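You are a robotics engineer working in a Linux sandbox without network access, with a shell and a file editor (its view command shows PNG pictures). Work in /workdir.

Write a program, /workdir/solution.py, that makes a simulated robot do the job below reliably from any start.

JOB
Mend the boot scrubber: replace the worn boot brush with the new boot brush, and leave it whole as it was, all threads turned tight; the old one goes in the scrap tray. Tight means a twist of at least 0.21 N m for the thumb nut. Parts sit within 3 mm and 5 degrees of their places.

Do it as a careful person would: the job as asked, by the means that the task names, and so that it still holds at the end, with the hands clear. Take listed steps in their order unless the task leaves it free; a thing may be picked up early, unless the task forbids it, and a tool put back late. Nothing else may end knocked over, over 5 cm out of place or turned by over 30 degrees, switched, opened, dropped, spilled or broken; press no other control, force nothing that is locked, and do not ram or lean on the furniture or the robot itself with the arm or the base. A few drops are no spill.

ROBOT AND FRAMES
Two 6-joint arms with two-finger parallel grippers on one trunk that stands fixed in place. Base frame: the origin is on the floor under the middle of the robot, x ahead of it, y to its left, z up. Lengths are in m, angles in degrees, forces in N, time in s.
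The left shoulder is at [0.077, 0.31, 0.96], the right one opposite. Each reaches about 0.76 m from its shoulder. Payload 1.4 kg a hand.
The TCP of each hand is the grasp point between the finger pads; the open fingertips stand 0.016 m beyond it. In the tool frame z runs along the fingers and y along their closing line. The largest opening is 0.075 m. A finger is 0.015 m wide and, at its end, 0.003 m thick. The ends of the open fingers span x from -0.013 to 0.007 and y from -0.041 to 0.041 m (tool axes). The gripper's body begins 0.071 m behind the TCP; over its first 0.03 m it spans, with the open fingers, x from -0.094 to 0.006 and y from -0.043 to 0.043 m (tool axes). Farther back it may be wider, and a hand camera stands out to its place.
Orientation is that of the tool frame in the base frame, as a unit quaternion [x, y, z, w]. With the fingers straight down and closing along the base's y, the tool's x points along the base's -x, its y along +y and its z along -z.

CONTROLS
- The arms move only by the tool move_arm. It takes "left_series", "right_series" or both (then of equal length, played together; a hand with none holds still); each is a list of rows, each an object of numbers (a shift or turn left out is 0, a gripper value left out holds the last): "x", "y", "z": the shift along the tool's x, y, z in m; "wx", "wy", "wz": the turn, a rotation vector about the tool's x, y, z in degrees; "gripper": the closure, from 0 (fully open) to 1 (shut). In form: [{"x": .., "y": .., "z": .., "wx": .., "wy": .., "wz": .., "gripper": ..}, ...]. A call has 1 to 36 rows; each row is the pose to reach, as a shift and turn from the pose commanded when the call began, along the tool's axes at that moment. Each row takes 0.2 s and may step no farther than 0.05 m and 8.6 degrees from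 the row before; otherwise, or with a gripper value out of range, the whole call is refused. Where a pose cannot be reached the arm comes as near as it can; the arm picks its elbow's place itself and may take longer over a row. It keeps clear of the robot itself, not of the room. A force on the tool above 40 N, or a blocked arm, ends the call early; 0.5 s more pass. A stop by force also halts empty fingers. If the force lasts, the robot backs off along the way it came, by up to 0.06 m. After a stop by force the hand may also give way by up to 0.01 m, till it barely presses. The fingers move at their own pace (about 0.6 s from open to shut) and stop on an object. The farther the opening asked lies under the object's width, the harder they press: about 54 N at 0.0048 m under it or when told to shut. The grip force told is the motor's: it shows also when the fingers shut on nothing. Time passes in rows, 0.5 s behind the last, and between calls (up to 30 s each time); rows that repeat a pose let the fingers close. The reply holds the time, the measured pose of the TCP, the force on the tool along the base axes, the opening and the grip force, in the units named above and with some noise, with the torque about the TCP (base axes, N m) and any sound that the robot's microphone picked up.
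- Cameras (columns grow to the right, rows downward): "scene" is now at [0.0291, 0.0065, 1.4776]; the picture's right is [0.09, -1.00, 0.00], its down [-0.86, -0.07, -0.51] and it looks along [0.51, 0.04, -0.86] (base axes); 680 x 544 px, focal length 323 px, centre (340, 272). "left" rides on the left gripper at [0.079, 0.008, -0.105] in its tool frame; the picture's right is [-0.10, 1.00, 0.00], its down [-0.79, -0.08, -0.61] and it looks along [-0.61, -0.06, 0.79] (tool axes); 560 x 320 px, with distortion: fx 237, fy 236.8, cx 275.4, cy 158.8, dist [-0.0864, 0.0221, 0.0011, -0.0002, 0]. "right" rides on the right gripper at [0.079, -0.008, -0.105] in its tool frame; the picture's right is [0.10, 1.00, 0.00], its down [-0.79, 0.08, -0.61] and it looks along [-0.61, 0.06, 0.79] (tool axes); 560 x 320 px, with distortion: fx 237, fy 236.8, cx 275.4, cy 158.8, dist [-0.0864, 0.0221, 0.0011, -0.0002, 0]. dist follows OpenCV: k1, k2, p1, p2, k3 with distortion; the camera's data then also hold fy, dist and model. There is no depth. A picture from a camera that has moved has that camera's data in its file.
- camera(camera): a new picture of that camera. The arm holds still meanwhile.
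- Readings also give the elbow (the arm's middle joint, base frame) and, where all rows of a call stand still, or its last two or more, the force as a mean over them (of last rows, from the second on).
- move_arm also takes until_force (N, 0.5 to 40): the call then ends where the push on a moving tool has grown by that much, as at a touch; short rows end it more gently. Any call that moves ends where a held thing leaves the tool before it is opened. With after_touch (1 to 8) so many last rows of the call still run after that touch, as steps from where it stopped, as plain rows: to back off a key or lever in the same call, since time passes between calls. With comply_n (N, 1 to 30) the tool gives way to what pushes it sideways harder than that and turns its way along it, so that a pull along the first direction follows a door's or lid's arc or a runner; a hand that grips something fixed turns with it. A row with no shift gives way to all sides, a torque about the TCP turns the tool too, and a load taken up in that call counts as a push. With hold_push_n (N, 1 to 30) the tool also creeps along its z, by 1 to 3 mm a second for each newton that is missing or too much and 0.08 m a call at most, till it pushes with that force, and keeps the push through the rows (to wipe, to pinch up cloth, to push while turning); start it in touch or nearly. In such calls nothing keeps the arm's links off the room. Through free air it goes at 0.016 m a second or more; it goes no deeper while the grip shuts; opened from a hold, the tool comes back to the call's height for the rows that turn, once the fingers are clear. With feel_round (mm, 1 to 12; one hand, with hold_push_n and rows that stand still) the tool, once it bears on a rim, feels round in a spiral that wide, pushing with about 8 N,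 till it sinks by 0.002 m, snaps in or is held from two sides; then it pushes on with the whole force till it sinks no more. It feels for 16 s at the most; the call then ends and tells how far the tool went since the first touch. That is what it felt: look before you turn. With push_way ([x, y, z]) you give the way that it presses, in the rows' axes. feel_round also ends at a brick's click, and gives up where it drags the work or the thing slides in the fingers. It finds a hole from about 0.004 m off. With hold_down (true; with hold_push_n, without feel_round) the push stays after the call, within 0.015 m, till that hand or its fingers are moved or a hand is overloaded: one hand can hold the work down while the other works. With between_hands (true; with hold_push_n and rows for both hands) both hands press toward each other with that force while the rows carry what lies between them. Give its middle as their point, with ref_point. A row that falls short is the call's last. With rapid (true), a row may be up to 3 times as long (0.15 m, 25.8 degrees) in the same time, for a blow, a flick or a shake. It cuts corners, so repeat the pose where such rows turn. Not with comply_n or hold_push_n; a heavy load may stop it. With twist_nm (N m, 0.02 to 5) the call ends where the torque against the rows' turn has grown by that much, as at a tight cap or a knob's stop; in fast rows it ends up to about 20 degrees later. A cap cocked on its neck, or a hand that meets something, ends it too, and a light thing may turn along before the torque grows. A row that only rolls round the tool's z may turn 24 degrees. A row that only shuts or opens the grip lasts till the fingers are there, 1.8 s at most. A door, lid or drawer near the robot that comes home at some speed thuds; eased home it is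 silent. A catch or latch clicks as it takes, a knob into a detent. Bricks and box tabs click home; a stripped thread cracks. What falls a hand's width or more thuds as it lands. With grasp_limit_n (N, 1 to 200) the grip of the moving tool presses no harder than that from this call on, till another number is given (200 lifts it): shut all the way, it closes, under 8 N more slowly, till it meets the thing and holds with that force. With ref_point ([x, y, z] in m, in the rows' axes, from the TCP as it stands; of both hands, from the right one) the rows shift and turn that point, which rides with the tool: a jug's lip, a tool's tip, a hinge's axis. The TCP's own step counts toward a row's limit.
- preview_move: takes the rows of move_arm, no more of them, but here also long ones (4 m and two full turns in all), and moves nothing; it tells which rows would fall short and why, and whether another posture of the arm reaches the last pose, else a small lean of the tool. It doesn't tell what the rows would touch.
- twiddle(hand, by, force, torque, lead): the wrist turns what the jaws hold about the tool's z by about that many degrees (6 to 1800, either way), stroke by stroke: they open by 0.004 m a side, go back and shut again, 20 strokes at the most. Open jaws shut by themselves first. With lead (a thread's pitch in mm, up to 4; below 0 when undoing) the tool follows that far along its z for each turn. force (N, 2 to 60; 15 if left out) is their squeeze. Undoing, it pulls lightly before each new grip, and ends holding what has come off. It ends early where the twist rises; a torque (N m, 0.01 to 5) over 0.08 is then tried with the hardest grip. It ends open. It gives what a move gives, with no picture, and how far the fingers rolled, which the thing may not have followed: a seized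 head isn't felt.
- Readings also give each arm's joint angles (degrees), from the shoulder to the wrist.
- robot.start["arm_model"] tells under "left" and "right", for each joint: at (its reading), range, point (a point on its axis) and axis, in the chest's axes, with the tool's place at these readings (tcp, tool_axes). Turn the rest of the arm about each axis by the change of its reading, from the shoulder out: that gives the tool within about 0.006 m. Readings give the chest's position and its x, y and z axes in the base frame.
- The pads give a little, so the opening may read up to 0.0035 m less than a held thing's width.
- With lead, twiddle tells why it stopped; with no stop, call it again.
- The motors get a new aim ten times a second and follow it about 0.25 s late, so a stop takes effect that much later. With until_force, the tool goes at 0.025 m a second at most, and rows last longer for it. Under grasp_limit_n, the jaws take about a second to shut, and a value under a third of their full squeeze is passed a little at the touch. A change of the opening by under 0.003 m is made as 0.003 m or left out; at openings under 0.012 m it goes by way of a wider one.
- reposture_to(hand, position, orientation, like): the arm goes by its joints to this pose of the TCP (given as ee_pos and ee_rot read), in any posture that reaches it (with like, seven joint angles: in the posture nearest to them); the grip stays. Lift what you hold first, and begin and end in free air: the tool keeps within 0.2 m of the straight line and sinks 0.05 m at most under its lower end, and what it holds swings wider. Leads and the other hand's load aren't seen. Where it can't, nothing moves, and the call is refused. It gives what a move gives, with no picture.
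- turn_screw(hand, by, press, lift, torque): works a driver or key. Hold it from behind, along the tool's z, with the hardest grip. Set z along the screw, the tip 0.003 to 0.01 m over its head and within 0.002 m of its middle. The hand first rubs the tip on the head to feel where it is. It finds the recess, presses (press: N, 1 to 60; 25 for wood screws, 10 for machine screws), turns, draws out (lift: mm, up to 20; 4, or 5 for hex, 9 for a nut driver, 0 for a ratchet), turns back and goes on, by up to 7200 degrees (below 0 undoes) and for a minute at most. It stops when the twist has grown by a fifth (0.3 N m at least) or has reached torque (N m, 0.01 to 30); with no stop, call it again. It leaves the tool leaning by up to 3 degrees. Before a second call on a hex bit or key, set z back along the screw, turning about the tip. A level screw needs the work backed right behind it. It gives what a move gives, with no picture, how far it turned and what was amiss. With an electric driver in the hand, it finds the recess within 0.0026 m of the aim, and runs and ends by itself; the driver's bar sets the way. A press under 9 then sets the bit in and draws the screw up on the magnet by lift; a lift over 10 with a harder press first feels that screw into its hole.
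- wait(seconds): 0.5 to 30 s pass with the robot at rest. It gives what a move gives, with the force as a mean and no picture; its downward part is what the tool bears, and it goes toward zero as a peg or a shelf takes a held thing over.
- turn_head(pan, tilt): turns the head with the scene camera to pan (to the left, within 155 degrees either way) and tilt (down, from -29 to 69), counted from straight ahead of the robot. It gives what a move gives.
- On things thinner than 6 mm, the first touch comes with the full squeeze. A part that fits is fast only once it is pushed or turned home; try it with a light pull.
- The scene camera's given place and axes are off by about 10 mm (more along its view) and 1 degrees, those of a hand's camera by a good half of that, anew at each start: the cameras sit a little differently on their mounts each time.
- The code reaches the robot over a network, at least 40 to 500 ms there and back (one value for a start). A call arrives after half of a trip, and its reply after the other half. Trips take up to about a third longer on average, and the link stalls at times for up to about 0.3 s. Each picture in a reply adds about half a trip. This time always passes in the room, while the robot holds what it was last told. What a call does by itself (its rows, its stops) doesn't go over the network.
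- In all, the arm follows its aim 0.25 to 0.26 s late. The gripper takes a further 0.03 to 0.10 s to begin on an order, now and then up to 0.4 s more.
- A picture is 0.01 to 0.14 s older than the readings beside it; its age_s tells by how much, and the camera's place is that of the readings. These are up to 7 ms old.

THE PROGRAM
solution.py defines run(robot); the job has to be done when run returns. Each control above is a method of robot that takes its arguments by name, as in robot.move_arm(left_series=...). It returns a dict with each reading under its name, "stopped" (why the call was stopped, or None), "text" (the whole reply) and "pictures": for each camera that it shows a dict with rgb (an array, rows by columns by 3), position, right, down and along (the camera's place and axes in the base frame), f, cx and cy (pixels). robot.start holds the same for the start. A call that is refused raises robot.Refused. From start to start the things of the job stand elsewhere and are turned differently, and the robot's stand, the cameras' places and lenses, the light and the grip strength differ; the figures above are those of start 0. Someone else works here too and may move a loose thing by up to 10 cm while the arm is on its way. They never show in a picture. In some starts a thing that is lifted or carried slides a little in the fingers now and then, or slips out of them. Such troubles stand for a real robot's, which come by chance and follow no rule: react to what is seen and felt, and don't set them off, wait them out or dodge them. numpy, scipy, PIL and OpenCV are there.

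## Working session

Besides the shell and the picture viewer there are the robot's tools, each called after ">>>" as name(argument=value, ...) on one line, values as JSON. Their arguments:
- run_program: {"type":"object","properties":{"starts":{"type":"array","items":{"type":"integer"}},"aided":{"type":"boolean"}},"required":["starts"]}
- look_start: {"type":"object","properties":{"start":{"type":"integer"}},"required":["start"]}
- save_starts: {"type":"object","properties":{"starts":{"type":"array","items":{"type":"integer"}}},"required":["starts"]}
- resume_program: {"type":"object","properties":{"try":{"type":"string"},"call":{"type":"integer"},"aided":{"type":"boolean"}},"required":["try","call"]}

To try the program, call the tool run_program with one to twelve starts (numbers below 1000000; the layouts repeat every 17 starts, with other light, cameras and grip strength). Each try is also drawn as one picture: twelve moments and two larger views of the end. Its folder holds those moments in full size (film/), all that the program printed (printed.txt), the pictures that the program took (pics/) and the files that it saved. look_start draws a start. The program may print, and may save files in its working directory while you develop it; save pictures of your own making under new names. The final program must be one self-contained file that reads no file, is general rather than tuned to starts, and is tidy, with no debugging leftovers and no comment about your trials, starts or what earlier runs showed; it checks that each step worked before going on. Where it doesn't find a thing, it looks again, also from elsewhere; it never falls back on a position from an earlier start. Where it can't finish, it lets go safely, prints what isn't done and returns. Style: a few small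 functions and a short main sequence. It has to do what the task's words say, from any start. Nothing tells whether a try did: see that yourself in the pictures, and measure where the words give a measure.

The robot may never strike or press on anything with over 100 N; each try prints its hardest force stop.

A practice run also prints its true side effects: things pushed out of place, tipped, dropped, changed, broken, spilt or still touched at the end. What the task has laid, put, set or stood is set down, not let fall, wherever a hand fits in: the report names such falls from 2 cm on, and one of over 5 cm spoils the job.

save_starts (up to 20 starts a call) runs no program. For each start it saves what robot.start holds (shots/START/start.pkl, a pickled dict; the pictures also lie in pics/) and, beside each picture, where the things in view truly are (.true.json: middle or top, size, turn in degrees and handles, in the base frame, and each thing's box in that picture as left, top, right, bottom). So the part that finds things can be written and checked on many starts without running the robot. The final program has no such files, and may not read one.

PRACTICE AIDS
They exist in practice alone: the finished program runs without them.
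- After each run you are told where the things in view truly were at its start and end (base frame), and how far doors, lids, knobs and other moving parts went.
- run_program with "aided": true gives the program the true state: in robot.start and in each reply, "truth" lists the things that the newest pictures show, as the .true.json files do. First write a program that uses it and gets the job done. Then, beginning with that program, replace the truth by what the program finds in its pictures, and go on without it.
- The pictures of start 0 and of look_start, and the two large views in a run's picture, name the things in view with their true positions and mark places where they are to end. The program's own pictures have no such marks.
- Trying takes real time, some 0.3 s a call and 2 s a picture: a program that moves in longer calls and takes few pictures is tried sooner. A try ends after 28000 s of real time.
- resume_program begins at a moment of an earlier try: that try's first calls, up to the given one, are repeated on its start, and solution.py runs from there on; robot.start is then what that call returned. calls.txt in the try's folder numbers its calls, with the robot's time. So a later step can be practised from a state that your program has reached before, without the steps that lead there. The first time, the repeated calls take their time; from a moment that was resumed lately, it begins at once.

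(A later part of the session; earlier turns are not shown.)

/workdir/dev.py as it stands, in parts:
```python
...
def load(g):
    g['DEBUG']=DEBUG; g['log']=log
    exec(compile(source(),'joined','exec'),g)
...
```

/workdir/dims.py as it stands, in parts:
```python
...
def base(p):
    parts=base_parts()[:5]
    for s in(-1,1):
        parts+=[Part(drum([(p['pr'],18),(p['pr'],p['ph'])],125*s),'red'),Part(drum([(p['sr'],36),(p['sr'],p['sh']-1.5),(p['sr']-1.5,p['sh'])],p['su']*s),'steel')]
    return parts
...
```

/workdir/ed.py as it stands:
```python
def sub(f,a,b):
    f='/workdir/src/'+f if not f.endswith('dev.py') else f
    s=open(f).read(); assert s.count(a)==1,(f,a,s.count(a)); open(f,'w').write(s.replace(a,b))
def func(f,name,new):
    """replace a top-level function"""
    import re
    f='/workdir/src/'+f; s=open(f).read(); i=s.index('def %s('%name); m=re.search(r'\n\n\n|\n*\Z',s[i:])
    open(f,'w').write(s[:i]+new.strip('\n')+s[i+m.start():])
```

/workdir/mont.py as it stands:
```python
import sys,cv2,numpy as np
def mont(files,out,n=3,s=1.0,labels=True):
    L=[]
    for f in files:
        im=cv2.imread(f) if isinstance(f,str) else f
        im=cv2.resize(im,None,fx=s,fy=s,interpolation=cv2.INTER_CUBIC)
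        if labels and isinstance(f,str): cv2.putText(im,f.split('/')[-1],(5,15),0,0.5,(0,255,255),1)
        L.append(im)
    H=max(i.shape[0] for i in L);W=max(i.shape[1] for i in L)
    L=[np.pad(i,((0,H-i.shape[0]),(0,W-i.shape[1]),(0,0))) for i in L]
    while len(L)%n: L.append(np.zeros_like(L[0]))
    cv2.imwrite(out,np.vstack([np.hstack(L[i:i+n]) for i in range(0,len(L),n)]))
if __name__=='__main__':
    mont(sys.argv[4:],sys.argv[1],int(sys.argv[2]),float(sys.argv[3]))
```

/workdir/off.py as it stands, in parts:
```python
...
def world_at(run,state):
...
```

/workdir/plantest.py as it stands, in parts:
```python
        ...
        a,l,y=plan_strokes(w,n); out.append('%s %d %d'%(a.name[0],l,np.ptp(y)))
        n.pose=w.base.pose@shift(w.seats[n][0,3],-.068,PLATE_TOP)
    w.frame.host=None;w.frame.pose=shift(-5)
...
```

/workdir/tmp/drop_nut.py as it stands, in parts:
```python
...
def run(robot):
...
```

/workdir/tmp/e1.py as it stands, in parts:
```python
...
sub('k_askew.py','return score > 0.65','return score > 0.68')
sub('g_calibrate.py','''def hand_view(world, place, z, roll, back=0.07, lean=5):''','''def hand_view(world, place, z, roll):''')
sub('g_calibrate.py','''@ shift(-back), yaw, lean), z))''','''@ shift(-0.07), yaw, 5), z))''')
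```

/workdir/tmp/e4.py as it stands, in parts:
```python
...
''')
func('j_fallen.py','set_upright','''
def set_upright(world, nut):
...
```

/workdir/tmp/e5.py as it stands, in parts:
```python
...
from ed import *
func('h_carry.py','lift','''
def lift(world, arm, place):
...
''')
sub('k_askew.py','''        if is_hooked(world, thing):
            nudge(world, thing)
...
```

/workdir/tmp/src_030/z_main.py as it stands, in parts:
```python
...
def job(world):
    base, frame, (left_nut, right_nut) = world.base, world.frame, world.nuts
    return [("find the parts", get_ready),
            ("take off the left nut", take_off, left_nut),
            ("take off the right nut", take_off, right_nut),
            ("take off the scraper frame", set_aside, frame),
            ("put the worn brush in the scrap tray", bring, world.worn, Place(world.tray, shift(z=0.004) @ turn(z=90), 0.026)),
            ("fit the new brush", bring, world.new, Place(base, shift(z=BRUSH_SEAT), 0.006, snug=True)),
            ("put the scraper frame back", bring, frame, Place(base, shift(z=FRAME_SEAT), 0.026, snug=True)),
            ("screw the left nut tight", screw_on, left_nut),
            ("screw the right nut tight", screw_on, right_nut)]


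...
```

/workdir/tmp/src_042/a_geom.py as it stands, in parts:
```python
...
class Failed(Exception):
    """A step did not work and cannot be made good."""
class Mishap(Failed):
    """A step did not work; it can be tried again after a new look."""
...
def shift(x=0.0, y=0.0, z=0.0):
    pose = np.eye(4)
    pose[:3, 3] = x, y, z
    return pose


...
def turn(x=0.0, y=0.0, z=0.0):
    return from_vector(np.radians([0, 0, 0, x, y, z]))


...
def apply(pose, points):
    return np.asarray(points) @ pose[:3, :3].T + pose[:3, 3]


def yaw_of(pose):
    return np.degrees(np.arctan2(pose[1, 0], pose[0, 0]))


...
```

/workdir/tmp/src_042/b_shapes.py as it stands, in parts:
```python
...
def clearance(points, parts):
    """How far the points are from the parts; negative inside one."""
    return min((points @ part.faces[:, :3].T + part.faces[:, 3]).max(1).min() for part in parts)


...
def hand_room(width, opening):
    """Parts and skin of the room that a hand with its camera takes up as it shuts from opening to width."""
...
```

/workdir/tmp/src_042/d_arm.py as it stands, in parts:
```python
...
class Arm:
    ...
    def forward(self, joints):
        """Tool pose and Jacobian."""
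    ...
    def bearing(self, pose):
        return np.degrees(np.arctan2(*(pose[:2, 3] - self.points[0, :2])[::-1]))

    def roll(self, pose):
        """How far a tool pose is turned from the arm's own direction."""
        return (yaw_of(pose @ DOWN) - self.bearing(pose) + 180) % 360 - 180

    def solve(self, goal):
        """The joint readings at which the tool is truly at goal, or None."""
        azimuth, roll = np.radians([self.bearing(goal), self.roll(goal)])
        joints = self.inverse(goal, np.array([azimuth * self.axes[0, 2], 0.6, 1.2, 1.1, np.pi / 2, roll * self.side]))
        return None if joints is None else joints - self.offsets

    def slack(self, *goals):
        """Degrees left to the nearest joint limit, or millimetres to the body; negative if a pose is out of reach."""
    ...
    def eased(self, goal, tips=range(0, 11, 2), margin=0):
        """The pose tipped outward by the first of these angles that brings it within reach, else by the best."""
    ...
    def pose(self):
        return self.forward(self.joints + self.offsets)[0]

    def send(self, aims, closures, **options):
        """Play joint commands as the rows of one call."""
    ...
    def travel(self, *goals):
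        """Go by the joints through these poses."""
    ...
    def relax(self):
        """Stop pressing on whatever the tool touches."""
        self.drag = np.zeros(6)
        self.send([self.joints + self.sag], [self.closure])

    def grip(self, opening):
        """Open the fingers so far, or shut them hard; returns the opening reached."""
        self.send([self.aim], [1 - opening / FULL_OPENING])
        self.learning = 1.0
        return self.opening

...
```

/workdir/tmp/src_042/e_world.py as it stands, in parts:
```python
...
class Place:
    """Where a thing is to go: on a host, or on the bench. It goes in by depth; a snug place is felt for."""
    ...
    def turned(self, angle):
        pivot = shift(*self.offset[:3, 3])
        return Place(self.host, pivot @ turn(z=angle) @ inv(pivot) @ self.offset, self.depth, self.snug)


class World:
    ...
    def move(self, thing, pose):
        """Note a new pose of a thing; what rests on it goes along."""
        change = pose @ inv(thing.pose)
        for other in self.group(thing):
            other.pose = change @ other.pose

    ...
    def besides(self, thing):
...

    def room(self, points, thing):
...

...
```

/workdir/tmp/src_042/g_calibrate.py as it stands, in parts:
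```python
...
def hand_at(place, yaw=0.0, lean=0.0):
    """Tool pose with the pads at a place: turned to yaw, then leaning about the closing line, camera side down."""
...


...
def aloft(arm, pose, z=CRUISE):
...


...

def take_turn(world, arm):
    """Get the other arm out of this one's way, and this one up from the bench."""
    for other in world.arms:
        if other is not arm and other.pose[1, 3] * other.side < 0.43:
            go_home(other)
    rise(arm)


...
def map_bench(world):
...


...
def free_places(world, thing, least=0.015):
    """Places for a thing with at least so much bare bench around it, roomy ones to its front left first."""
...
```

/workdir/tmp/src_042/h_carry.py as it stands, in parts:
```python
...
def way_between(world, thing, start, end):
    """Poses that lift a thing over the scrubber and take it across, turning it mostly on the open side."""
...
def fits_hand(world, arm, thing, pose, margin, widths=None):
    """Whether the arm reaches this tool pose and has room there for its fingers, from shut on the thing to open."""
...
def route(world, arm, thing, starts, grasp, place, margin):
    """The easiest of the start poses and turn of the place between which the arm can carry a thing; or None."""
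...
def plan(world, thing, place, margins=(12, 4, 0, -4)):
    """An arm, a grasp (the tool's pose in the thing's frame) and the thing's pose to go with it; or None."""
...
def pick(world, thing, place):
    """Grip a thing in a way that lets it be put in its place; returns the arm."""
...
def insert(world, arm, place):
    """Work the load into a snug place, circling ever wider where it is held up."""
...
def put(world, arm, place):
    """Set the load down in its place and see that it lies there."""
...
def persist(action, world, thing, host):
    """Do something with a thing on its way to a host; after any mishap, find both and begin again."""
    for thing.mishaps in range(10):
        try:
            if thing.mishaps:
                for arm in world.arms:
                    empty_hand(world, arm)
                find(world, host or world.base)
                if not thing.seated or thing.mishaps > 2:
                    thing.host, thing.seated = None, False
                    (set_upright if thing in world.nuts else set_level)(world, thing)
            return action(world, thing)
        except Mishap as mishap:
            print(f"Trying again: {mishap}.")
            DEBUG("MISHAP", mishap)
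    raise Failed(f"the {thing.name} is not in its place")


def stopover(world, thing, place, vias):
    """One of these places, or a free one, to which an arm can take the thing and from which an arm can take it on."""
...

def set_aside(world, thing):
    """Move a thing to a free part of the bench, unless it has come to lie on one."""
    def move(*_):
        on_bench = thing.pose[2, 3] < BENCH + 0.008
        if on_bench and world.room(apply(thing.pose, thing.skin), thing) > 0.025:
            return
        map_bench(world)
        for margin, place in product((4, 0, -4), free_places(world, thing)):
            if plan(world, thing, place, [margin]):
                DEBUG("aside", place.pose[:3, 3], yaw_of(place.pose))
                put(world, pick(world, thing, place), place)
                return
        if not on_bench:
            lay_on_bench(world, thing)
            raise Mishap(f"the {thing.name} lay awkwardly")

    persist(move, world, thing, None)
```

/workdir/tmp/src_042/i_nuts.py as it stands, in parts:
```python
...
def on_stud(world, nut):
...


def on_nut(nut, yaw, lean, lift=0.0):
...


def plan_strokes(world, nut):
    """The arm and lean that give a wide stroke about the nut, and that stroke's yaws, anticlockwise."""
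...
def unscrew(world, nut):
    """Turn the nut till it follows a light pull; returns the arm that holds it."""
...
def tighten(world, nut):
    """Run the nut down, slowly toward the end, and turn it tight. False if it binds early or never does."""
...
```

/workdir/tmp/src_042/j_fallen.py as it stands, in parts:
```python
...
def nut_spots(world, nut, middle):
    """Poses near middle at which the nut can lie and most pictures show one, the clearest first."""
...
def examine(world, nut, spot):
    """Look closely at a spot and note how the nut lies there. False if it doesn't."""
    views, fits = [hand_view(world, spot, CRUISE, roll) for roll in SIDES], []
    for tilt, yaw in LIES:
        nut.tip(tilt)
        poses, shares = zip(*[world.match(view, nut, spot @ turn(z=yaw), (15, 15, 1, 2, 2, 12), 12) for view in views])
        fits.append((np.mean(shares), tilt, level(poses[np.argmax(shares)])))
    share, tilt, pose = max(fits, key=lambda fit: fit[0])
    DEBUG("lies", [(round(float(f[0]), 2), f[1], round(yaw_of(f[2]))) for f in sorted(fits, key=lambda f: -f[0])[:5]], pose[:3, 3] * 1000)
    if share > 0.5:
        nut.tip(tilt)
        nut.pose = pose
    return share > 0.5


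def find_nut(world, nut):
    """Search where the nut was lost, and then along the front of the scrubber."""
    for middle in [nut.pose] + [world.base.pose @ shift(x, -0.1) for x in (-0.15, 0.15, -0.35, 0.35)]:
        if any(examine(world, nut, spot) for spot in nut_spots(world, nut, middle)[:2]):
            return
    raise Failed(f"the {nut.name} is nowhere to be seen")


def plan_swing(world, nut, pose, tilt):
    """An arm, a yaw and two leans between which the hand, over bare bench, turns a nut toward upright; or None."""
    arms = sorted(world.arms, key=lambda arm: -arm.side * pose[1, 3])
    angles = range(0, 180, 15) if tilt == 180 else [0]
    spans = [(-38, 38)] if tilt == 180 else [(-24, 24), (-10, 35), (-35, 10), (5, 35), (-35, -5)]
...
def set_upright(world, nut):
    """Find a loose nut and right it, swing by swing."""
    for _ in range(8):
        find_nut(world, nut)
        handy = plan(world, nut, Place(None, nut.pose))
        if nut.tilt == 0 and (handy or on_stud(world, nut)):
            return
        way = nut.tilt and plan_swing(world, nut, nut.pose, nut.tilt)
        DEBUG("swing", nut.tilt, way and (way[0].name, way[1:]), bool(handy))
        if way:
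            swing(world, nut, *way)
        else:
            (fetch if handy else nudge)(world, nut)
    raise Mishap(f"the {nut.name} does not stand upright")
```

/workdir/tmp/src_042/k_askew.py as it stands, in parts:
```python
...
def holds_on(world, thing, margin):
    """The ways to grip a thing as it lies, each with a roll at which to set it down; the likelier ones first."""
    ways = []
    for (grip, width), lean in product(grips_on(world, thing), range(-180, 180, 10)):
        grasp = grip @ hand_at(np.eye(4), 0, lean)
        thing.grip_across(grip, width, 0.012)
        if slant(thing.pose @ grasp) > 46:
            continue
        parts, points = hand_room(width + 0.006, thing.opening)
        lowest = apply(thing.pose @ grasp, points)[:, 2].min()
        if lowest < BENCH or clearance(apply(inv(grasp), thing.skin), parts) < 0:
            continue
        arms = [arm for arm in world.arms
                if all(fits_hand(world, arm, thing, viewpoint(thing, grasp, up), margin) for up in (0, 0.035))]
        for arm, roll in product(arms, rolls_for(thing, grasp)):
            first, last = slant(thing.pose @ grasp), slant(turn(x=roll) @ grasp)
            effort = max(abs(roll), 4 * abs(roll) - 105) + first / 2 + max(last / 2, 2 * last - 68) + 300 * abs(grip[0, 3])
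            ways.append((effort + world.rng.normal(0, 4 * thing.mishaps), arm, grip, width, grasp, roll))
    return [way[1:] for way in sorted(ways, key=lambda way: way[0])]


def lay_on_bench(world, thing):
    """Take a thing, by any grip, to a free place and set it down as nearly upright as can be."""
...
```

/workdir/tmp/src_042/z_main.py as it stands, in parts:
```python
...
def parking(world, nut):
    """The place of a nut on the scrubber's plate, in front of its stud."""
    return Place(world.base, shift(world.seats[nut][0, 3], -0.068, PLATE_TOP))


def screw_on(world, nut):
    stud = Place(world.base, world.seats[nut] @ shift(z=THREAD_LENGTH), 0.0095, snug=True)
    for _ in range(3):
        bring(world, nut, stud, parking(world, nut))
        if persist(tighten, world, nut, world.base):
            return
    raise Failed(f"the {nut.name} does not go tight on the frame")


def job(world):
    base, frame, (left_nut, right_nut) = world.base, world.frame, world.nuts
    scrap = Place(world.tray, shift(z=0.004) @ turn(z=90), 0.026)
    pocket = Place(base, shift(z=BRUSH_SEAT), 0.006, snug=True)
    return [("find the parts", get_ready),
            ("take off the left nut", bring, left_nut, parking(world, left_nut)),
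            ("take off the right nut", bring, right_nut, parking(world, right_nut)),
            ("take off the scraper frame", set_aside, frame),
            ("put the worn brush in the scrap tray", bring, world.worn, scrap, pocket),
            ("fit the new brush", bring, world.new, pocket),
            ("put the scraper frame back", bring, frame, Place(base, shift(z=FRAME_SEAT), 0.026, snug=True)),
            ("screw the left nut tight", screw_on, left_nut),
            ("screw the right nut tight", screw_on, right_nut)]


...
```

```bash
cd /workdir; grep -n 'strokes' runs/042_start1/dbg.txt | head -3; cat > t10.py <<'EOF'
from off import *
w=world_at('042_start1','0')
nut=w.nuts[1]; nut.pose=w.base.pose@w.seats[nut]; nut.host=w.base
arm,lean,yaws=plan_strokes(w,nut); print(arm.name,lean,yaws[0]-arm.bearing(nut.pose),yaws[-1]-arm.bearing(nut.pose))
H=on_nut(nut,yaws[-1],lean); nut.pose=shift(*nut.pose[:3,3])@turn(z=yaws[-1]); grasp=inv(nut.pose)@H
place=parking(w,nut); print(place.pose[:3,3], arm.points[0])
for a in nut.turns:
    e=place.turned(a).pose@grasp
    parts,points=hand_room(nut.width,nut.opening)
    print(a,round(arm.roll(e)),'slack %.1f'%arm.slack(e),'room %.1f'%(1000*w.room(apply(e,points),nut)), 'oth %.1f'%(1000*min(clearance(apply(inv(e)@o.pose,o.skin),parts) for o in w.besides(nut))), np.degrees(arm.solve(e)).round() if arm.solve(e) is not None else None, apply(e,HAND_CORNERS)[:,0].min().round(3), norm(apply(e,HAND_CORNERS)-arm.points[0],axis=1).min().round(3))
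print(np.degrees(arm.range))
EOF
python t10.py
```

```text
126:strokes right 0 -100.0 100.0
right 0 -100.0 100.0
[ 0.23337923 -0.03162113  0.79941155] [ 0.06   -0.3002  0.9191]
0 -151 slack -32.8 room 4.5 oth 4.5 [ 51.  14. 128.  40.  87. 151.] 0.185 0.22
20 -132 slack -10.7 room 0.8 oth -0.0 [ 49.  16. 126.  40.  87. 129.] 0.182 0.232
40 -112 slack 10.4 room -0.1 oth -0.8 [ 48.  19. 122.  41.  87. 108.] 0.158 0.257
60 -92 slack 7.3 room 0.7 oth 0.2 [ 48.  21. 118.  42.  87.  87.] 0.142 0.29
80 -72 slack 3.1 room 4.3 oth 4.5 [ 49.  24. 115.  44.  87.  68.] 0.138 0.277
100 -52 slack 4.8 room 1.6 oth 1.7 [ 50.  26. 111.  45.  87.  49.] 0.14 0.248
120 -31 slack 4.3 room 0.7 oth 0.2 [ 52.  27. 109.  46.  87.  31.] 0.139 0.229
140 -11 slack 15.3 room -2.8 oth -5.2 [ 54.  28. 108.  46.  87.  14.] 0.15 0.226
160 9 slack 36.5 room -2.1 oth -5.1 [ 56.  28. 108.  46.  87.  -4.] 0.172 0.227
180 29 slack 42.2 room 1.0 oth -4.2 [ 59.  27. 109.  46.  87. -22.] 0.198 0.228
200 49 slack 33.1 room 0.5 oth -3.0 [ 61.  26. 111.  45.  87. -40.] 0.168 0.246
220 69 slack 11.1 room -3.6 oth -5.2 [ 62.  24. 114.  44.  87. -59.] 0.146 0.273
240 89 slack -0.3 room -3.4 oth -6.2 [ 63.  21. 118.  43.  87. -78.] 0.135 0.294
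260 109 slack 0.4 room 4.5 oth 4.8 [ 63.  19. 122.  41.  87. -98.] 0.135 0.26
280 129 slack -4.8 room 4.5 oth 4.8 [  62.   16.  125.   40.   87. -119.] 0.139 0.234
300 149 slack -26.8 room 4.5 oth 4.9 [  60.   14.  128.   40.   87. -141.] 0.133 0.22
320 169 slack -49.4 room 4.5 oth 4.3 [  57.   13.  129.   39.   87. -164.] 0.14 0.224
340 -171 slack -55.5 room 4.5 oth 4.6 [ 54.  13. 129.  39.  87. 173.] 0.158 0.225
[[-148.  173.]
 [ -88.  118.]
 [   2.  175.]
 [ -88.   88.]
 [   2.  178.]
 [-118.  118.]]
```

```bash
cd /workdir; cat >> t10.py <<'EOF'
for m in (4,0,-6):
    r=route(w,arm,nut,[nut.pose@shift(z=0.02)],grasp,place,m); print(m, r and arm.roll(r[1].pose@grasp))
for a in (60,80,100,120,180,260):
    e=place.turned(a)
    print(a,[round(arm.slack(arm.eased(p@grasp,range(0,11,2)))) for p in way_between(w,nut,nut.pose@shift(z=0.02),e.pose)], [round(arm.roll(p@grasp)) for p in way_between(w,nut,nut.pose@shift(z=0.02),e.pose)])
EOF
python t10.py | tail -9; sed -n 190,215p runs/042_start1/dbg.txt | cut -c1-170; cat src/b_shapes.py
```

```text
4 None
0 109.26441669284668
-6 109.26441669284668
60 [25, 21, 8, -17, -54, -24, 7] [100, 104, 117, 140, 173, -144, -92]
80 [25, 31, 33, 32, 31, 19, 3] [100, 94, 80, 55, 22, -20, -72]
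100 [25, 30, 33, 33, 32, 29, 5] [100, 95, 82, 60, 31, -6, -52]
120 [25, 30, 33, 33, 32, 32, 4] [100, 96, 84, 65, 40, 8, -31]
180 [25, 28, 34, 34, 33, 33, 33] [100, 97, 91, 81, 67, 50, 29]
260 [25, 26, 26, 25, 21, 10, 0] [100, 99, 100, 101, 102, 105, 109]
  t199.1 r n 4 [298.01 -44.01 885.87] F [ 0.4  0.6 -3.4] Tz 0.02 w 31.6 g 53.2 
trail right nut 0.6
look right nut 0.98 [ 0.45 -0.01 -0.49 -0.01 -0.1   0.  ] fit (77, 42)
  t202.7 r n 13 [461.85 -53.21 889.12] F [-7.5 -4.6 -2.7] Tz -0.03 w 31.6 g 53.1 
trail right nut 2.4
  t204.7 r n 6 [463.19 -53.23 815.69] F [-0.9  0.9 -0.1] Tz 0.01 w 31.6 g 52.7 
look right nut 0.98 [ 0.25 -0.07 -0.48 -0.01  0.34  0.  ] fit (78, 41)
  t205.9 r n 2 [462.62 -53.37 810.39] F [1.4 1.  0.4] Tz -0.05 w 31.6 g 53.2 
lower 11.5 [ 0.03 -0.3  11.18]
  t206.9 r n 2 [462.97 -51.92 806.1 ] F [1.5 1.3 0.5] Tz -0.07 w 31.6 g 52.8 
lower 6.5 [0.38 1.16 6.89]
  t207.9 r n 2 [462.55 -53.86 801.18] F [-1.9 -0.9  0.7] Tz 0.03 w 31.6 g 52.6 
lower 1.5 [-0.04 -0.79  1.97]
  t208.9 r n 2 [463.27 -51.51 798.19] F [-2.8 -1.7 -1.2] Tz -0.01 w 31.6 g 53.1 
lower -3.5 [ 0.69  1.57 -1.02]
  t210.1 r n 3 [464.88 -52.11 797.36] F [1.9 1.3 4. ] Tz -0.05 w 31.6 g 53.1 
lower -8.5 [ 2.3   0.96 -1.85]
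  t211.3 r n 3 [464.47 -51.59 797.05] F [-4.6 -2.6  5.9] Tz -0.05 w 31.6 g 53.3 
lower -13.5 [ 1.88  1.48 -2.16]
  t212.2 r n 1 [463.64 -50.38 798.27] F [-0.9 -0.6  1. ] Tz 0.03 w 31.6 g 53.6 
  t213.2 r n 1 [465.04 -50.68 798.19] F [ 2.   2.  -0.1] Tz -0.04 w 48.7 g 0.0 
  t214.8 r n 4 [466.69 -51.44 903.28] F [-1.1  0.7 -2.1] Tz 0.01 w 48.7 g 0.1 
  t215.6 r n 1 [468.16 -55.53 907.38] F [-8.  -5.3 -3.3] Tz -0.05 w 48.7 g 0.1 {'rapid': True}
look right nut 1.0 [-3.02  0.16  0.14  0.04 -0.14 -0.28] fit (79, 31)
put right nut True 3.1
    truth 120 ('scrubber ', 303, 86, 819, -95.0, 0) ('new boot ', 388, 396, 802, 9.0, 0) ('scraper f', 303, 86, 828, -95.0, 0) ('thumb nut', 314, 210, 828, -95.0, 0) ('th
# ---------------------------------------------------------------- shapes of the things (mm)

COLOURS = dict(red=(160, 62, 56), wood=(210, 160, 98), brass=(160, 125, 30), steel=(150, 150, 143),
               black=(55, 54, 54), mud=(75, 62, 48), tan=(105, 82, 52), straw=(185, 145, 45), stalk=(210, 190, 135),
               grey=(135, 137, 140), hand=(85, 85, 87), bench=(82, 90, 74), pale=(190, 190, 185))
OPPONENT = np.array([[1, -1, 0], [0, 1, -1], [0.1, 0.2, 0.1]])  # red-green, yellow-blue, brightness


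class Part:
    """A convex piece of one colour. Only a sharp one has an outline worth fitting."""

    def __init__(self, corners_mm, colour, sharp=True):
        self.corners = np.array(corners_mm, float) / 1000
        self.faces = np.unique(ConvexHull(self.corners).equations.round(7), axis=0)
        self.colour, self.sharp = OPPONENT @ COLOURS[colour], sharp

    def at(self, pose):
        moved = copy(self)
        moved.corners, moved.faces = apply(pose, self.corners), self.faces @ inv(pose)
        return moved


def skin(parts):
    """Points along the edges of the parts, some millimetres apart."""
    sides = [part.corners[list(ends)] for part in parts
             for ends in {two for face in ConvexHull(part.corners).simplices for two in combinations(sorted(face), 2)}]
    points = np.vstack([np.linspace(a, b, int(norm(a - b) / 0.005) + 2) for a, b in sides])
    return points[np.unique(np.round(points / 0.004), axis=0, return_index=True)[1]]


def clearance(points, parts):
    """How far the points are from the parts; negative inside one."""
    return min((points @ part.faces[:, :3].T + part.faces[:, 3]).max(1).min() for part in parts)


def box(xs, ys, zs, bevel=0.0):
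    signs = np.array([[i, j, k] for i in (-1, 1) for j in (-1, 1) for k in (-1, 1)])
    middle, half = np.mean([xs, ys, zs], 1), np.ptp([xs, ys, zs], axis=1) / 2
    ways = np.vstack([np.eye(3), (1 - np.eye(3)) * 0.707]) if bevel else [np.zeros(3)]
    return np.vstack([middle + signs * (half - bevel + bevel * way) for way in ways])


def drum(rings, x=0.0):
    a = np.linspace(0, 2 * np.pi, 32, endpoint=False)
    return np.vstack([np.c_[x + r * np.cos(a), r * np.sin(a), np.full(32, z)] for r, z in rings])


def hand_parts(opening, side):
    """The fingers and the gripper's body in the tool frame; the two hands mirror each other."""
    waist = [(7.4, 5.9, -12.8), (7.4, 0.3, -12.8), (-27.5, 0.3, -12.8), (-27.5, 3.9, -12.8)]
    tip = waist + [(x, y, 11.7) for x in (7.4, -1) for y in (-0.1, 1.9)] + [(-5.3, -0.1, 15.2)]
    pieces = [(box((-4, 5.9), (-20, 34.8), (-76, -64.2)) - [0, opening * 500, 0]) * [1, -side, 1]]
    for way, shoulder, (x, y, z) in ((side, (7.4, 22.2, -52.4), (4.5, 24.1, -70.1)),
                                     (-side, (7.4, 23.4, -55.5), (7.4, 23.8, -63.2))):
        root = waist + [shoulder, (x, y, z), (x, 5, z), (-58.3, 2.7, -47.1), (-80, 5, z), (-80, y, z)]
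        pieces += [(np.array(piece) + [0, opening * 500, 0]) * [1, way, 1] for piece in (tip, root)]
    return [Part(piece, "hand") for piece in pieces] + [Part(box((-90, 1), (-42, 42), (-100, -68)), "hand", False)]


@cache
def hand_room(width, opening):
    """Parts and skin of the room that a hand with its camera takes up as it shuts from opening to width."""
    finger = np.array([(x, y, z) for x, thick, z in ((7.4, 3, 11.7), (-13, 3, 15), (7.4, 24, -71), (-94, 24, -71))
                       for y in (width * 500, opening * 500 + thick)])
    pieces = finger, finger * [1, -1, 1], box((-94, 6), (-43, 43), (-101, -71)), box((60, 100), (-28, 28), (-125, -90))
    parts = [Part(piece, "hand") for piece in pieces]
    return parts, skin(parts)


def base_parts():
    parts = [Part(box((-160, 160), (-100, 100), (4, 18.3), 1.5), "red"),
             Part(box((-140, 140), (-80, 80), (-20, 18)), "bench", False),
             Part(box((-100, 100), (-31, 31), (18, 23.5)), "red", False)]
    for s in (-1, 1):
        parts += [Part(box((-70, 70), (84.4 * s, 98.2 * s), (18, 77.9), 2), "wood"),
                  Part(box((-62, 62), (60 * s, 85 * s), (38, 76)), "black", False),
                  Part(drum([(11, 18), (11, 36.5)], 125 * s), "red"),
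                  Part(drum([(4, 36), (4, 55.5), (2.5, 57)], 125 * s), "steel")]
    return parts


def frame_parts():
    end = np.array([(x, s * y, z) for x, y in ((74.7, 30), (137, 30), (145, 22)) for s in (-1, 1) for z in (0, 3)])
    pieces = end, box((-75, 75), (22.3, 30), (0, 3)), box((77, 79.8), (-26.8, 26.8), (3, 23.6))
    holes = [Part(drum([(4.5, 3), (4.5, 3.1)], 125 * s), "black") for s in (-1, 1)]
    return [Part(piece * [s, s, 1], "steel") for piece in pieces for s in (-1, 1)] + holes


@cache
def nut_parts(tilt):
    """A nut that rests tipped so far about y. Lying flat, its side mirrors the ground and shows no outline."""
    radius, aslant, tipped = 16.3 if tilt else 15.5, 0 < tilt < 180, turn(y=tilt) @ shift(z=-0.0118)
    parts = [Part(drum([(8.5, 0), (8.5, 6.7)]), "brass", aslant),
             Part(drum([(radius - 0.3, 6.7), (radius, 7.2)]), "brass", tilt > 0),
             Part(drum([(radius, 7.2), (radius, 16.5)]), "brass", aslant),
             Part(drum([(radius, 16.5), (radius - 0.3, 17)]), "brass", tilt < 180)]
    lowest = min(apply(tipped, part.corners)[:, 2].min() for part in parts)
    bores = [Part(drum([(4.2, z), (4.2, z + 0.1)]), "black") for z in (-0.1, 17)]
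    return [part.at(shift(z=-lowest) @ tipped) for part in parts + bores]


def brush_parts(worn):
    board = box((-95, 95), (-26, 26), (0, 18.3), 1.2)
    if worn:
        return [Part(board, "tan"), Part(box((-69, 69), (-20, 20), (18, 39)), "mud", False)]
    return [Part(board, "wood"), Part(box((-69, 69), (-18.5, 18.5), (18, 43)), "stalk", False),
            Part(box((-69, 69), (-18.5, 18.5), (43, 43.3)), "straw")]


def tray_parts():
    return ([Part(box((-65, 65), (-120, 120), (0, 4)), "grey")]
            + [Part(box((62 * s, 65 * s), (-120, 120), (0, 30)), "grey") for s in (-1, 1)]
            + [Part(box((-65, 65), (117 * s, 120 * s), (0, 30)), "grey") for s in (-1, 1)])
```

```bash
cd /workdir; grep -n 'MISHAP the left hand met' runs/042_start14/dbg.txt | head -3; n=$(grep -n 'MISHAP the left hand met' runs/042_start14/dbg.txt | sed -n 2p | cut -d: -f1); sed -n "$((n-32)),$((n+14))p" runs/042_start14/dbg.txt | grep -v '^look\|truth' | cut -c1-230
```

```text
563:MISHAP the left hand met something
1049:MISHAP the left hand met something
1158:MISHAP the left hand met something
lies [(0.87, 90, -128), (0.85, 90, -129), (0.55, 90, 38), (0.51, 47, -172), (0.51, 0, -1)] [265.87 358.45 779.86]
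plan left nut left 5 0 57.3323111204007 57.3323111204007
swing 90 None True
plan left nut left 5 0 57.3323111204007 13.044648855660114
plan left nut left 5 0 57.3323111204007 13.044648855660114
  t547.9 l n 1 [200.86 354.4  906.51] F [1.2 1.7 0.8] Tz -0.04 w 49.4 g 0.0 
  t548.8 l n 5 [201.15 353.83 906.63] F [-0.6  2.   0.4] Tz -0.06 w 49.4 g 0.2 {'rapid': True} left hand out of reach, approached as far as the arm can: row 1 (row 1: the arm would meet the robot's body; short by 0.011 m and 14.0 
  t550.0 l n 12 [201.15 353.64 906.53] F [0.4 1.  0.8] Tz -0.05 w 49.4 g 0.1  left hand out of reach, approached as far as the arm can: row 1 (row 1: the arm would meet the robot's body; short by 0.01 m and 6.0 degrees)
  t551.3 l n 14 [201.15 353.64 906.53] F [ 0.7  1.2 -0.5] Tz -0.07 w 49.4 g 0.1  left hand out of reach, approached as far as the arm can: row 1 (row 1: the arm would meet the robot's body; short by 0.012 m and 6.0 degrees)
  t552.2 l n 14 [201.15 353.64 906.53] F [-0.4  0.6  0.6] Tz -0.06 w 49.4 g 0.1  left hand out of reach, approached as far as the arm can: row 1 (row 1: the arm would meet the robot's body; short by 0.012 m and 6.0 degrees)
settle 2 113.7
  t553.1 l n 1 [201.15 353.64 906.53] F [0.5 0.8 0.9] Tz -0.04 w 49.4 g 0.0 
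MISHAP the left hand met something
  t555.0 l n 6 [ 254.84  449.75 1024.18] F [-2.3 -2.8 -3.4] Tz 0.04 w 49.4 g 0.2 {'rapid': True}
  t558.1 r n 12 [274.71 -97.13 963.49] F [2.3 1.4 2.4] Tz 0.03 w 75.0 g 0.1 {'rapid': True}
cand 0 0.53 0.93 [328.87 -49.87 779.58]
  t562.2 r n 12 [ 256.74 -449.35 1027.41] F [-0.5  0.9 -3. ] Tz -0.04 w 75.0 g 0.0 {'rapid': True}
  t564.1 l n 6 [237.68 289.32 961.19] F [2.8 1.1 2. ] Tz -0.03 w 49.4 g 0.1 {'rapid': True}
  t566.7 l n 8 [207.67 399.79 957.64] F [1.9 0.7 1.2] Tz 0.08 w 49.4 g 0.1 {'rapid': True}
  t568.6 l n 4 [195.32 338.35 956.07] F [ 0.1 -0.7 -0.1] Tz -0.02 w 49.4 g 0.0 {'rapid': True}
spots (0.54, [273.0, 357.0, 780.0])
  t570.5 l n 4 [241.18 290.3  904.33] F [1.7 1.  2.6] Tz -0.07 w 49.4 g 0.0 {'rapid': True}
  t573.1 l n 8 [212.95 398.86 905.21] F [1.8 0.5 1.1] Tz 0.03 w 49.4 g 0.1 {'rapid': True}
```

```bash
cd /workdir; tail -32 runs/042_start12/dbg.txt | grep -v '^look' | cut -c1-230
```

```text
    truth [('thumb nut', 458, 149, 828, -99.0, 0), ('thumb nut', 369, -47, 807, -76.0, 0)]
plan right nut left -20 0 -70.98441568082004 -70.98441568082002
plan right nut left -20 0 -70.98441568082004 -84.5139563524046
  t324.5 r n 14 [ 255.17 -449.58 1026.72] F [-0.5  1.2 -2.1] Tz -0.06 w 48.6 g 0.0 {'rapid': True}
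  t325.5 l n 1 [ 256.15  451.78 1029.36] F [1.8 0.6 0.3] Tz 0.0 w 49.0 g 0.0 
  t330.3 l n 21 [360.19 -40.46 908.88] F [-4.4  9.4 -1.8] Tz 0.02 w 49.0 g 0.0 {'rapid': True}
  t331.9 l n 4 [356.99 -40.04 870.44] F [-0.4 -0.5  5.1] Tz 0.08 w 49.0 g 0.1 
  t333.9 l n 6 [357.1  -40.03 867.5 ] F [-5.1  3.5 13.3] Tz 0.15 w 49.0 g 0.4 
  t335.7 l n 6 [357.03 -40.17 865.92] F [-6.1  1.1 20.8] Tz 0.15 w 49.0 g 0.2 
settle 2 32.9
FAILED Refused('row 1 steps farther than a row can; nothing moved') ", line 21, in act
    put(w,pick(w,nut,park),park)
          ~~~~^^^^^^^^^^^^
  File "joined", line 1027, in pick
  File "joined", line 1012, in seize
  File "joined", line 562, in settle
  File "joined", line 570, in relax
  File "joined", line 502, in send
  File "/workdir/dev.py", line 56, in g
    rep=f(**a); s.n+=1; s.note(rep); return rep
           ~~~~~~~~~~~~^^
Refused: row 1 steps farther than a row can; nothing moved

  t337.4 l n 5 [356.93 -38.11 890.51] F [-1.9  2.4 -1.8] Tz -0.03 w 49.0 g 0.1 
  t338.9 l n 4 [356.83 -37.44 898.08] F [ 3.1 -9.2  0.4] Tz 0.04 w 49.0 g 0.0 
  t343.7 l n 21 [ 258.72  449.25 1027.42] F [3.9 0.9 3. ] Tz -0.02 w 49.0 g 0.0 {'rapid': True}
```

```bash
cd /workdir; ls runs/042_start12/pics | tail -8; ls runs/042_start12/pics | grep scene.png | tail -2; python - <<'EOF'
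import glob,subprocess
a=sorted(glob.glob('runs/042_start12/pics/*left.png'))[-1]; b=sorted(glob.glob('runs/042_start12/pics/*scene.png'))[-1]
subprocess.run(['python','mont.py','tmp/m.png','2','1',b,a])
EOF
```

```text
197_right.json
197_right.png
199_right.json
199_right.png
204_left.json
204_left.png
206_left.json
206_left.png
051_scene.png
057_scene.png
```

View /workdir/tmp/m.png

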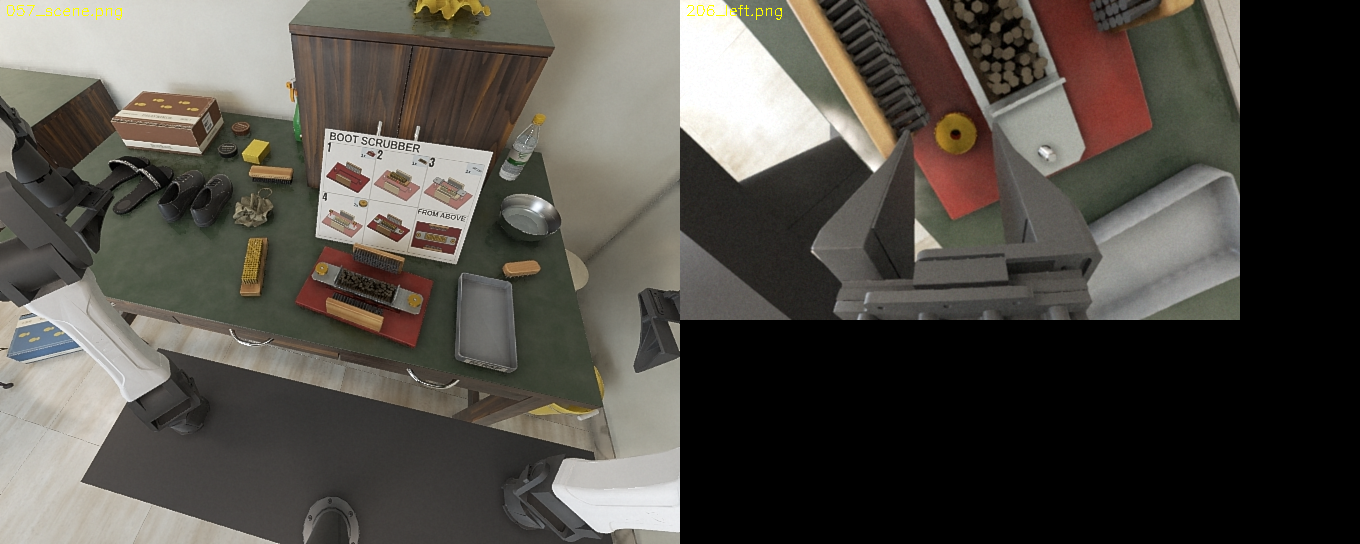

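```bash
cd /workdir; cat > t11.py <<'EOF'
import sys; sys.path.insert(0,'/workdir')
import pickle,glob,numpy as np,dev
dev.load(globals()); dev.SAVE[0]=False
def DEBUG(*a): pass
for i in range(17):
    S=pickle.load(open(glob.glob('runs/01[56]_start%d/S.pkl'%(i+17))[0],'rb')); T={t['name']:t for t in S['truth']}
    class R: start=pickle.load(open('shots/%d/start.pkl'%i,'rb'))
    w=World(R)
    for t,k in((w.base,'scrubber base'),(w.tray,'scrap tray'),(w.new,'new boot brush')):
        w.move(t,shift(*T[k]['centre'][:2],.78)@turn(z=T[k]['yaw']))
    out=[]
    for n in w.nuts:
        keep=n.pose
        arm,lean,yaws=plan_strokes(w,n); H=on_nut(n,yaws[-1],lean); p=shift(*n.pose[:3,3])@turn(z=yaws[-1]); grasp=inv(p)@H
        s=''
        for x,y in((125,68),(133,66),(140,64)):
            place=Place(w.base,shift(np.sign(w.seats[n][0,3])*x/1000,-y/1000,PLATE_TOP))
            c=sum(fits_hand(w,arm,n,place.turned(a).pose@grasp,4) for a in n.turns)
            r=route(w,arm,n,[shift(z=.03)@p],grasp,place,4)
            s+=' %d/%s'%(c,'--' if not r else '%d'%arm.roll(r[1].pose@grasp))
        out.append(arm.name[0]+'%d'%lean+s)
    print(i,(w.base.pose[:2,3]*1000).round(),round(yaw_of(w.base.pose)),' | '.join(out))
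EOF
python t11.py
```

```text
0 [438. -30.] -102 l0 2/28 4/6 5/5 | r0 1/-51 3/70 5/51
1 [304.  86.] -95 l0 1/109 2/107 3/105 | r0 0/-- 1/48 2/28
2 [399. 114.] -91 l0 3/21 5/19 5/98 | r0 1/-58 3/63 5/43
3 [452.  17.] -87 l0 2/40 4/18 5/17 | r0 2/-36 4/84 5/5
4 [506.  64.] -100 l5 7/14 7/13 6/12 | r10 7/45 7/46 6/46
5 [428.  99.] -100 l0 3/11 5/10 5/89 | r0 2/114 4/55 6/36
6 [396.  43.] -97 l0 2/26 4/5 5/3 | r0 1/-59 3/62 5/43
7 [452.  57.] -84 l0 2/38 4/16 5/15 | r5 6/2 7/3 6/4
8 [513.  36.] -96 l10 7/2 6/1 5/0 | r10 7/53 7/55 5/55
9 [423. -39.] -99 l0 2/34 4/12 5/11 | r0 1/-47 3/74 5/55
10 [368.  94.] -93 l0 2/24 4/2 6/1 | r0 2/117 4/58 6/39
11 [430. -14.] -86 l0 1/47 3/26 5/5 | r0 2/-32 4/89 5/9
12 [438.  26.] -99 l0 2/24 4/2 5/1 | r0 1/-55 3/66 5/47
13 [511.  21.] -82 l0 1/42 3/21 4/0 | r15 11/13 6/14 5/15
14 [333. -50.] -77 l0 1/77 3/56 5/35 | r0 2/-22 5/99 6/0
15 [532. 142.] -104 l10 7/18 5/-2 6/-3 | l15 12/11 7/11 6/12
16 [390. -82.] -104 l0 2/35 4/14 5/13 | r0 1/-50 3/72 5/53
```

```bash
cd /workdir; cat ed.py; python - <<'EOF'
from ed import *
sub('d_arm.py','''        self.drag = np.zeros(6)
        self.send([self.joints + self.sag], [self.closure])
''','''        self.drag, aim = np.zeros(6), self.joints + self.sag
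        distance, angle = gap(self.forward(self.aim)[0], self.forward(aim)[0])
        count = int(max(distance / 0.03, angle / 6)) + 1
        self.send(np.linspace(self.aim, aim, count + 1)[1:], [self.closure] * count)
''')
sub('g_calibrate.py','''    take_turn(world, arm)
    arm.travel(aloft(arm, hand_at(shift(*place[:3, 3]) @ turn(z=yaw) @ shift(-0.07), yaw, 5), z))
''','''    poses = [aloft(arm, hand_at(shift(*place[:3, 3]) @ turn(z=yaw) @ shift(-back), yaw, 5), z)
             for back in (0.07, 0.05, 0.03, 0.01)]
    take_turn(world, arm)
    arm.travel(max(poses, key=lambda pose: min(arm.slack(pose), 3)))
''')
sub('j_fallen.py','''    """Look closely at a spot and note how the nut lies there. False if it doesn't."""''','''    """Look closely at a spot; returns the share of outline seen, the tilt and the pose of the nut's likeliest lie."""''')
sub('j_fallen.py','''    share, tilt, pose = max(fits, key=lambda fit: fit[0])
''','''    share, tilt, pose = max(fits, key=lambda fit: fit[0])
''')
sub('j_fallen.py','''    share, tilt, pose = max(fits, key=lambda fit: fit[0])
    DEBUG("lies", [(round(float(f[0]), 2), f[1], round(yaw_of(f[2]))) for f in sorted(fits, key=lambda f: -f[0])[:5]], pose[:3, 3] * 1000)
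    if share > 0.5:
        nut.tip(tilt)
        nut.pose = pose
    return share > 0.5
''','''    DEBUG("lies", [(round(float(f[0]), 2), f[1], round(yaw_of(f[2]))) for f in sorted(fits, key=lambda f: -f[0])[:5]], max(fits, key=lambda fit: fit[0])[2][:3, 3] * 1000)
    return max(fits, key=lambda fit: fit[0])
''')
func('j_fallen.py','find_nut','''def find_nut(world, nut):
    """Search where the nut was lost, and then along the front of the scrubber."""
    middles, best = [nut.pose] + [world.base.pose @ shift(x, -0.1) for x in (-0.15, 0.15, -0.35, 0.35)], (0, 0, nut.pose)
    for spot in (spot for middle in middles for spot in nut_spots(world, nut, middle)[:2]):
        best = max(best, examine(world, nut, spot), key=lambda fit: fit[0])
        if best[0] > 0.5:
            break
    share, tilt, nut.pose = best
    nut.tip(tilt)
    if share < 0.35:
        raise Failed(f"the {nut.name} is nowhere to be seen")
''')
sub('j_fallen.py','''        handy = plan(world, nut, Place(None, nut.pose))
''','''        margins = (4, 0, -4) if nut.mishaps % 3 else (4,)  # a cramped grip that keeps failing gives way to a push
        handy = plan(world, nut, Place(None, nut.pose), margins)
''')
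sub('h_carry.py','''        except Mishap as mishap:
            print(f"Trying again''','''        except (Mishap, world.robot.Refused) as mishap:
            print(f"Trying again''')
func('h_carry.py','bring','''def transfer(world, thing, place, *vias):
    """Move a thing to its place, by way of another if neither arm reaches all the way."""
    if thing in world.nuts and on_stud(world, thing):
        return put(world, unscrew(world, thing), place)
    if not plan(world, thing, place):
        via = stopover(world, thing, place, vias)
        DEBUG("via", via.pose[:3, 3] * 1000)
        put(world, pick(world, thing, via), via)
    return put(world, pick(world, thing, place), place)


def bring(world, thing, place, *vias):
    persist(lambda: transfer(world, thing, place, *vias), world, thing, place.host)


def on_bench(thing):
    return thing.pose[2, 3] < BENCH + 0.008


def lies_apart(world, thing):
    return on_bench(thing) and world.room(apply(thing.pose, thing.skin), thing) > 0.025
''')
func('h_carry.py','set_aside','''def set_aside(world, thing):
    """Move a thing to a free part of the bench, unless it has come to lie on one."""
    def move():
        if lies_apart(world, thing):
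            return
        map_bench(world)
        for margin, place in product((4, 0, -4), free_places(world, thing)):
            if plan(world, thing, place, [margin]):
                DEBUG("aside", place.pose[:3, 3], yaw_of(place.pose))
                put(world, pick(world, thing, place), place)
                return
        if not on_bench(thing):
            lay_on_bench(world, thing)
            raise Mishap(f"the {thing.name} lay awkwardly")

    persist(move, world, thing, None)
''')
sub('h_carry.py','return action(world, thing)','return action()')
sub('z_main.py','shift(world.seats[nut][0, 3], -0.068, PLATE_TOP))\n','''shift(1.1 * world.seats[nut][0, 3], -0.064, PLATE_TOP))


def take_off(world, nut):
    """Unscrew a nut and stand it on the plate, unless it has come to stand on a free part of the bench."""
    persist(lambda: lies_apart(world, nut) or transfer(world, nut, parking(world, nut)), world, nut, world.base)
''')
sub('z_main.py','persist(tighten, world, nut, world.base)','persist(lambda: tighten(world, nut), world, nut, world.base)')
sub('z_main.py','bring, left_nut, parking(world, left_nut))','take_off, left_nut)')
sub('z_main.py','bring, right_nut, parking(world, right_nut))','take_off, right_nut)')
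sub('k_askew.py','''            effort = max(abs(roll), 4 * abs(roll) - 105) + first / 2 + max(last / 2, 2 * last - 68) + 300 * abs(grip[0, 3])
            ways.append((effort + world.rng.normal(0, 4 * thing.mishaps), arm, grip, width, grasp, roll))
''','''            effort = max(abs(roll), 4 * abs(roll) - 105) + first / 2 + max(last / 2, 2 * last - 68)
            effort += 300 * abs(grip[0, 3]) + world.rng.normal(0, 4 * thing.mishaps)
            ways.append((effort, arm, grip, width, grasp, roll))
''')
EOF
grep -n 'Refused' dev.py; cat merge.py; python merge.py; python unused.py solution.py; awk 'length>120{print FILENAME": "FNR": "length}' solution.py; wc -l solution.py
```

```text
def sub(f,a,b):
    f='/workdir/src/'+f if not f.endswith('dev.py') else f
    s=open(f).read(); assert s.count(a)==1,(f,a,s.count(a)); open(f,'w').write(s.replace(a,b))
def func(f,name,new):
    """replace a top-level function"""
    import re
    f='/workdir/src/'+f; s=open(f).read(); i=s.index('def %s('%name); m=re.search(r'\n\n\n|\n*\Z',s[i:])
    open(f,'w').write(s[:i]+new.strip('\n')+s[i+m.start():])
42:        s.r=robot; s.n=n; s.start=robot.start; s.Refused=robot.Refused; s.truth={}; s.seen={}; s.note(robot.start)
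"""the tidy single file: the sources without the DEBUG calls"""
import dev,re,sys
s=dev.source()
s=re.sub(r'^[ ]*(if [^\n]*: )?DEBUG\(.*\n','',s,flags=re.M)
assert 'DEBUG' not in s
open(sys.argv[1] if len(sys.argv)>1 else 'solution.py','w').write(s.rstrip()+'\n')
compile(s,'s','exec'); print(s.count('\n'),'lines; longest',max(map(len,s.split('\n'))))
1783 lines; longest 121
solution.py: 1373: 121
1783 solution.py
```

```bash
cd /workdir; python - <<'EOF'
from ed import *
sub('j_fallen.py','''    middles, best = [nut.pose] + [world.base.pose @ shift(x, -0.1) for x in (-0.15, 0.15, -0.35, 0.35)], (0, 0, nut.pose)
''','''    middles = [nut.pose] + [world.base.pose @ shift(x, -0.1) for x in (-0.15, 0.15, -0.35, 0.35)]
    best = 0, 0, nut.pose
''')
EOF
sed -i 's/n.pose=w.base.pose@shift(w.seats\[n\]\[0,3\],-.068,PLATE_TOP)/n.pose=parking(w,n).pose/' plantest.py; python merge.py; python unused.py solution.py; cp -r src tmp/src_043; cp solution.py tmp/sol_043.py; time python plantest.py
```

```text
1784 lines; longest 120
0 [] l 0 200 | r 0 200 | r 5 0 42/-1 | l 15 -35 72/-64 | l -10 -12 120/67 | 0/29:(333,427,-90) | l 5 0 5/5 | r 5 0 -9/-4 0 2
1 [] l 0 200 | r 0 200 | r 5 0 27/-20 | l 5 -35 -8/-59 | l -20 -12 127/35 | 0/5:(261,472,-105) | l 5 0 -75/-15 | r 5 0 28/16 0 2
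2 [] l 0 200 | r 0 200 | r 25 0 38/-12 | l 5 -35 21/-67 | l 0 -12 119/59 | 0/11:(279,445,-90) | l 5 0 -1/0 | r 5 0 -16/-11 0 2
3 [] l 0 200 | r 0 200 | r 20 0 54/0 | l 5 -35 14/-54 | l 5 -12 -52/-105 | 0/45:(351,364,-90) | l 5 0 -2/-4 | r 5 0 5/7 0 2
4 [] l 5 200 | r 10 200 | r 35 0 41/-3 | l 10 -35 -27/-76 | l -10 -12 109/85 | 0/38:(378,337,-90) | l 5 0 -7/-26 | r 5 0 46/70 0 3
5 [] l 0 200 | r 0 200 | r 25 0 33/-15 | l 5 -35 -77/-76 | l 0 -12 110/64 | 0/10:(333,445,-90) | l 5 0 -10/-8 | r 5 0 -24/-18 0 2
6 [] l 0 200 | r 0 200 | r 10 0 37/-8 | l 0 -35 18/-64 | l -10 -12 121/53 | 0/34:(315,499,-90) | l 5 0 4/3 | r 5 0 -17/-11 0 2
7 [] l 0 200 | r 5 200 | r 30 0 54/-11 | l 5 -35 74/-56 | l 0 -12 -53/-112 | 0/38:(351,409,-90) | l 5 0 -4/-6 | r 5 0 4/6 0 2
8 [] l 10 200 | r 10 200 | r 35 0 47/-4 | l 25 -35 -48/-69 | l 25 -12 -67/-72 | 0/15:(477,499,-45) | l 5 0 -19/-59 | r 5 0 55/78 0 2
9 [] l 0 200 | r 0 200 | r 5 0 45/0 | l 10 -35 75/-59 | l 10 -12 -57/-98 | 0/38:(351,328,-90) | l 5 0 -8/-9 | r 5 0 -4/0 0 1
10 [] l 0 200 | r 0 200 | r 15 0 35/-23 | l 5 -35 2/-64 | l -10 -12 122/31 | 0/18:(333,571,-105) | l 5 0 1/1 | r 5 0 -20/-14 0 2
11 [] l 0 200 | r 0 200 | r 10 0 56/0 | l 5 -35 -78/-49 | l 5 -12 -46/-98 | 0/7:(342,328,-90) | l 5 0 5/1 | r 5 0 -10/-9 0 2
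12 [] l 0 200 | r 0 200 | r 15 0 40/-5 | l 5 -35 8/-67 | l 0 -12 118/50 | 0/22:(351,553,-90) | l 5 0 1/1 | r 5 0 -13/-8 0 2
13 [] l 0 200 | r 15 133 | r 40 -20 65/-7 | l 20 -35 23/-53 | l 5 -12 -51/-119 | 0/46:(405,481,-90) | l 5 0 0/-2 | r -5 0 -105/-105 0 6
14 [] l 0 200 | r 0 200 | r 5 0 60/3 | l 5 -35 13/-27 | l -5 -12 -25/-127 | 0/32:(270,445,-90) | l 5 0 -25/-14 | r 5 0 0/0 0 2
15 [] l 10 133 | l 15 66 | r 40 -60 36/-15 | l -5 -50 -24/100 | l -15 -12 95/106 | 1/15:(531,571,-45) | l 15 0 -2/0 | l 15 0 -7/-11 0 15
16 [] l 0 200 | r 0 200 | r 5 0 42/8 | l 10 -35 43/-58 | l 10 -12 -56/-109 | 0/51:(306,373,-90) | l 5 0 -6/-8 | r 5 0 -7/-1 0 2
real	0m52.284s
user	0m52.136s
sys	0m0.298s
```

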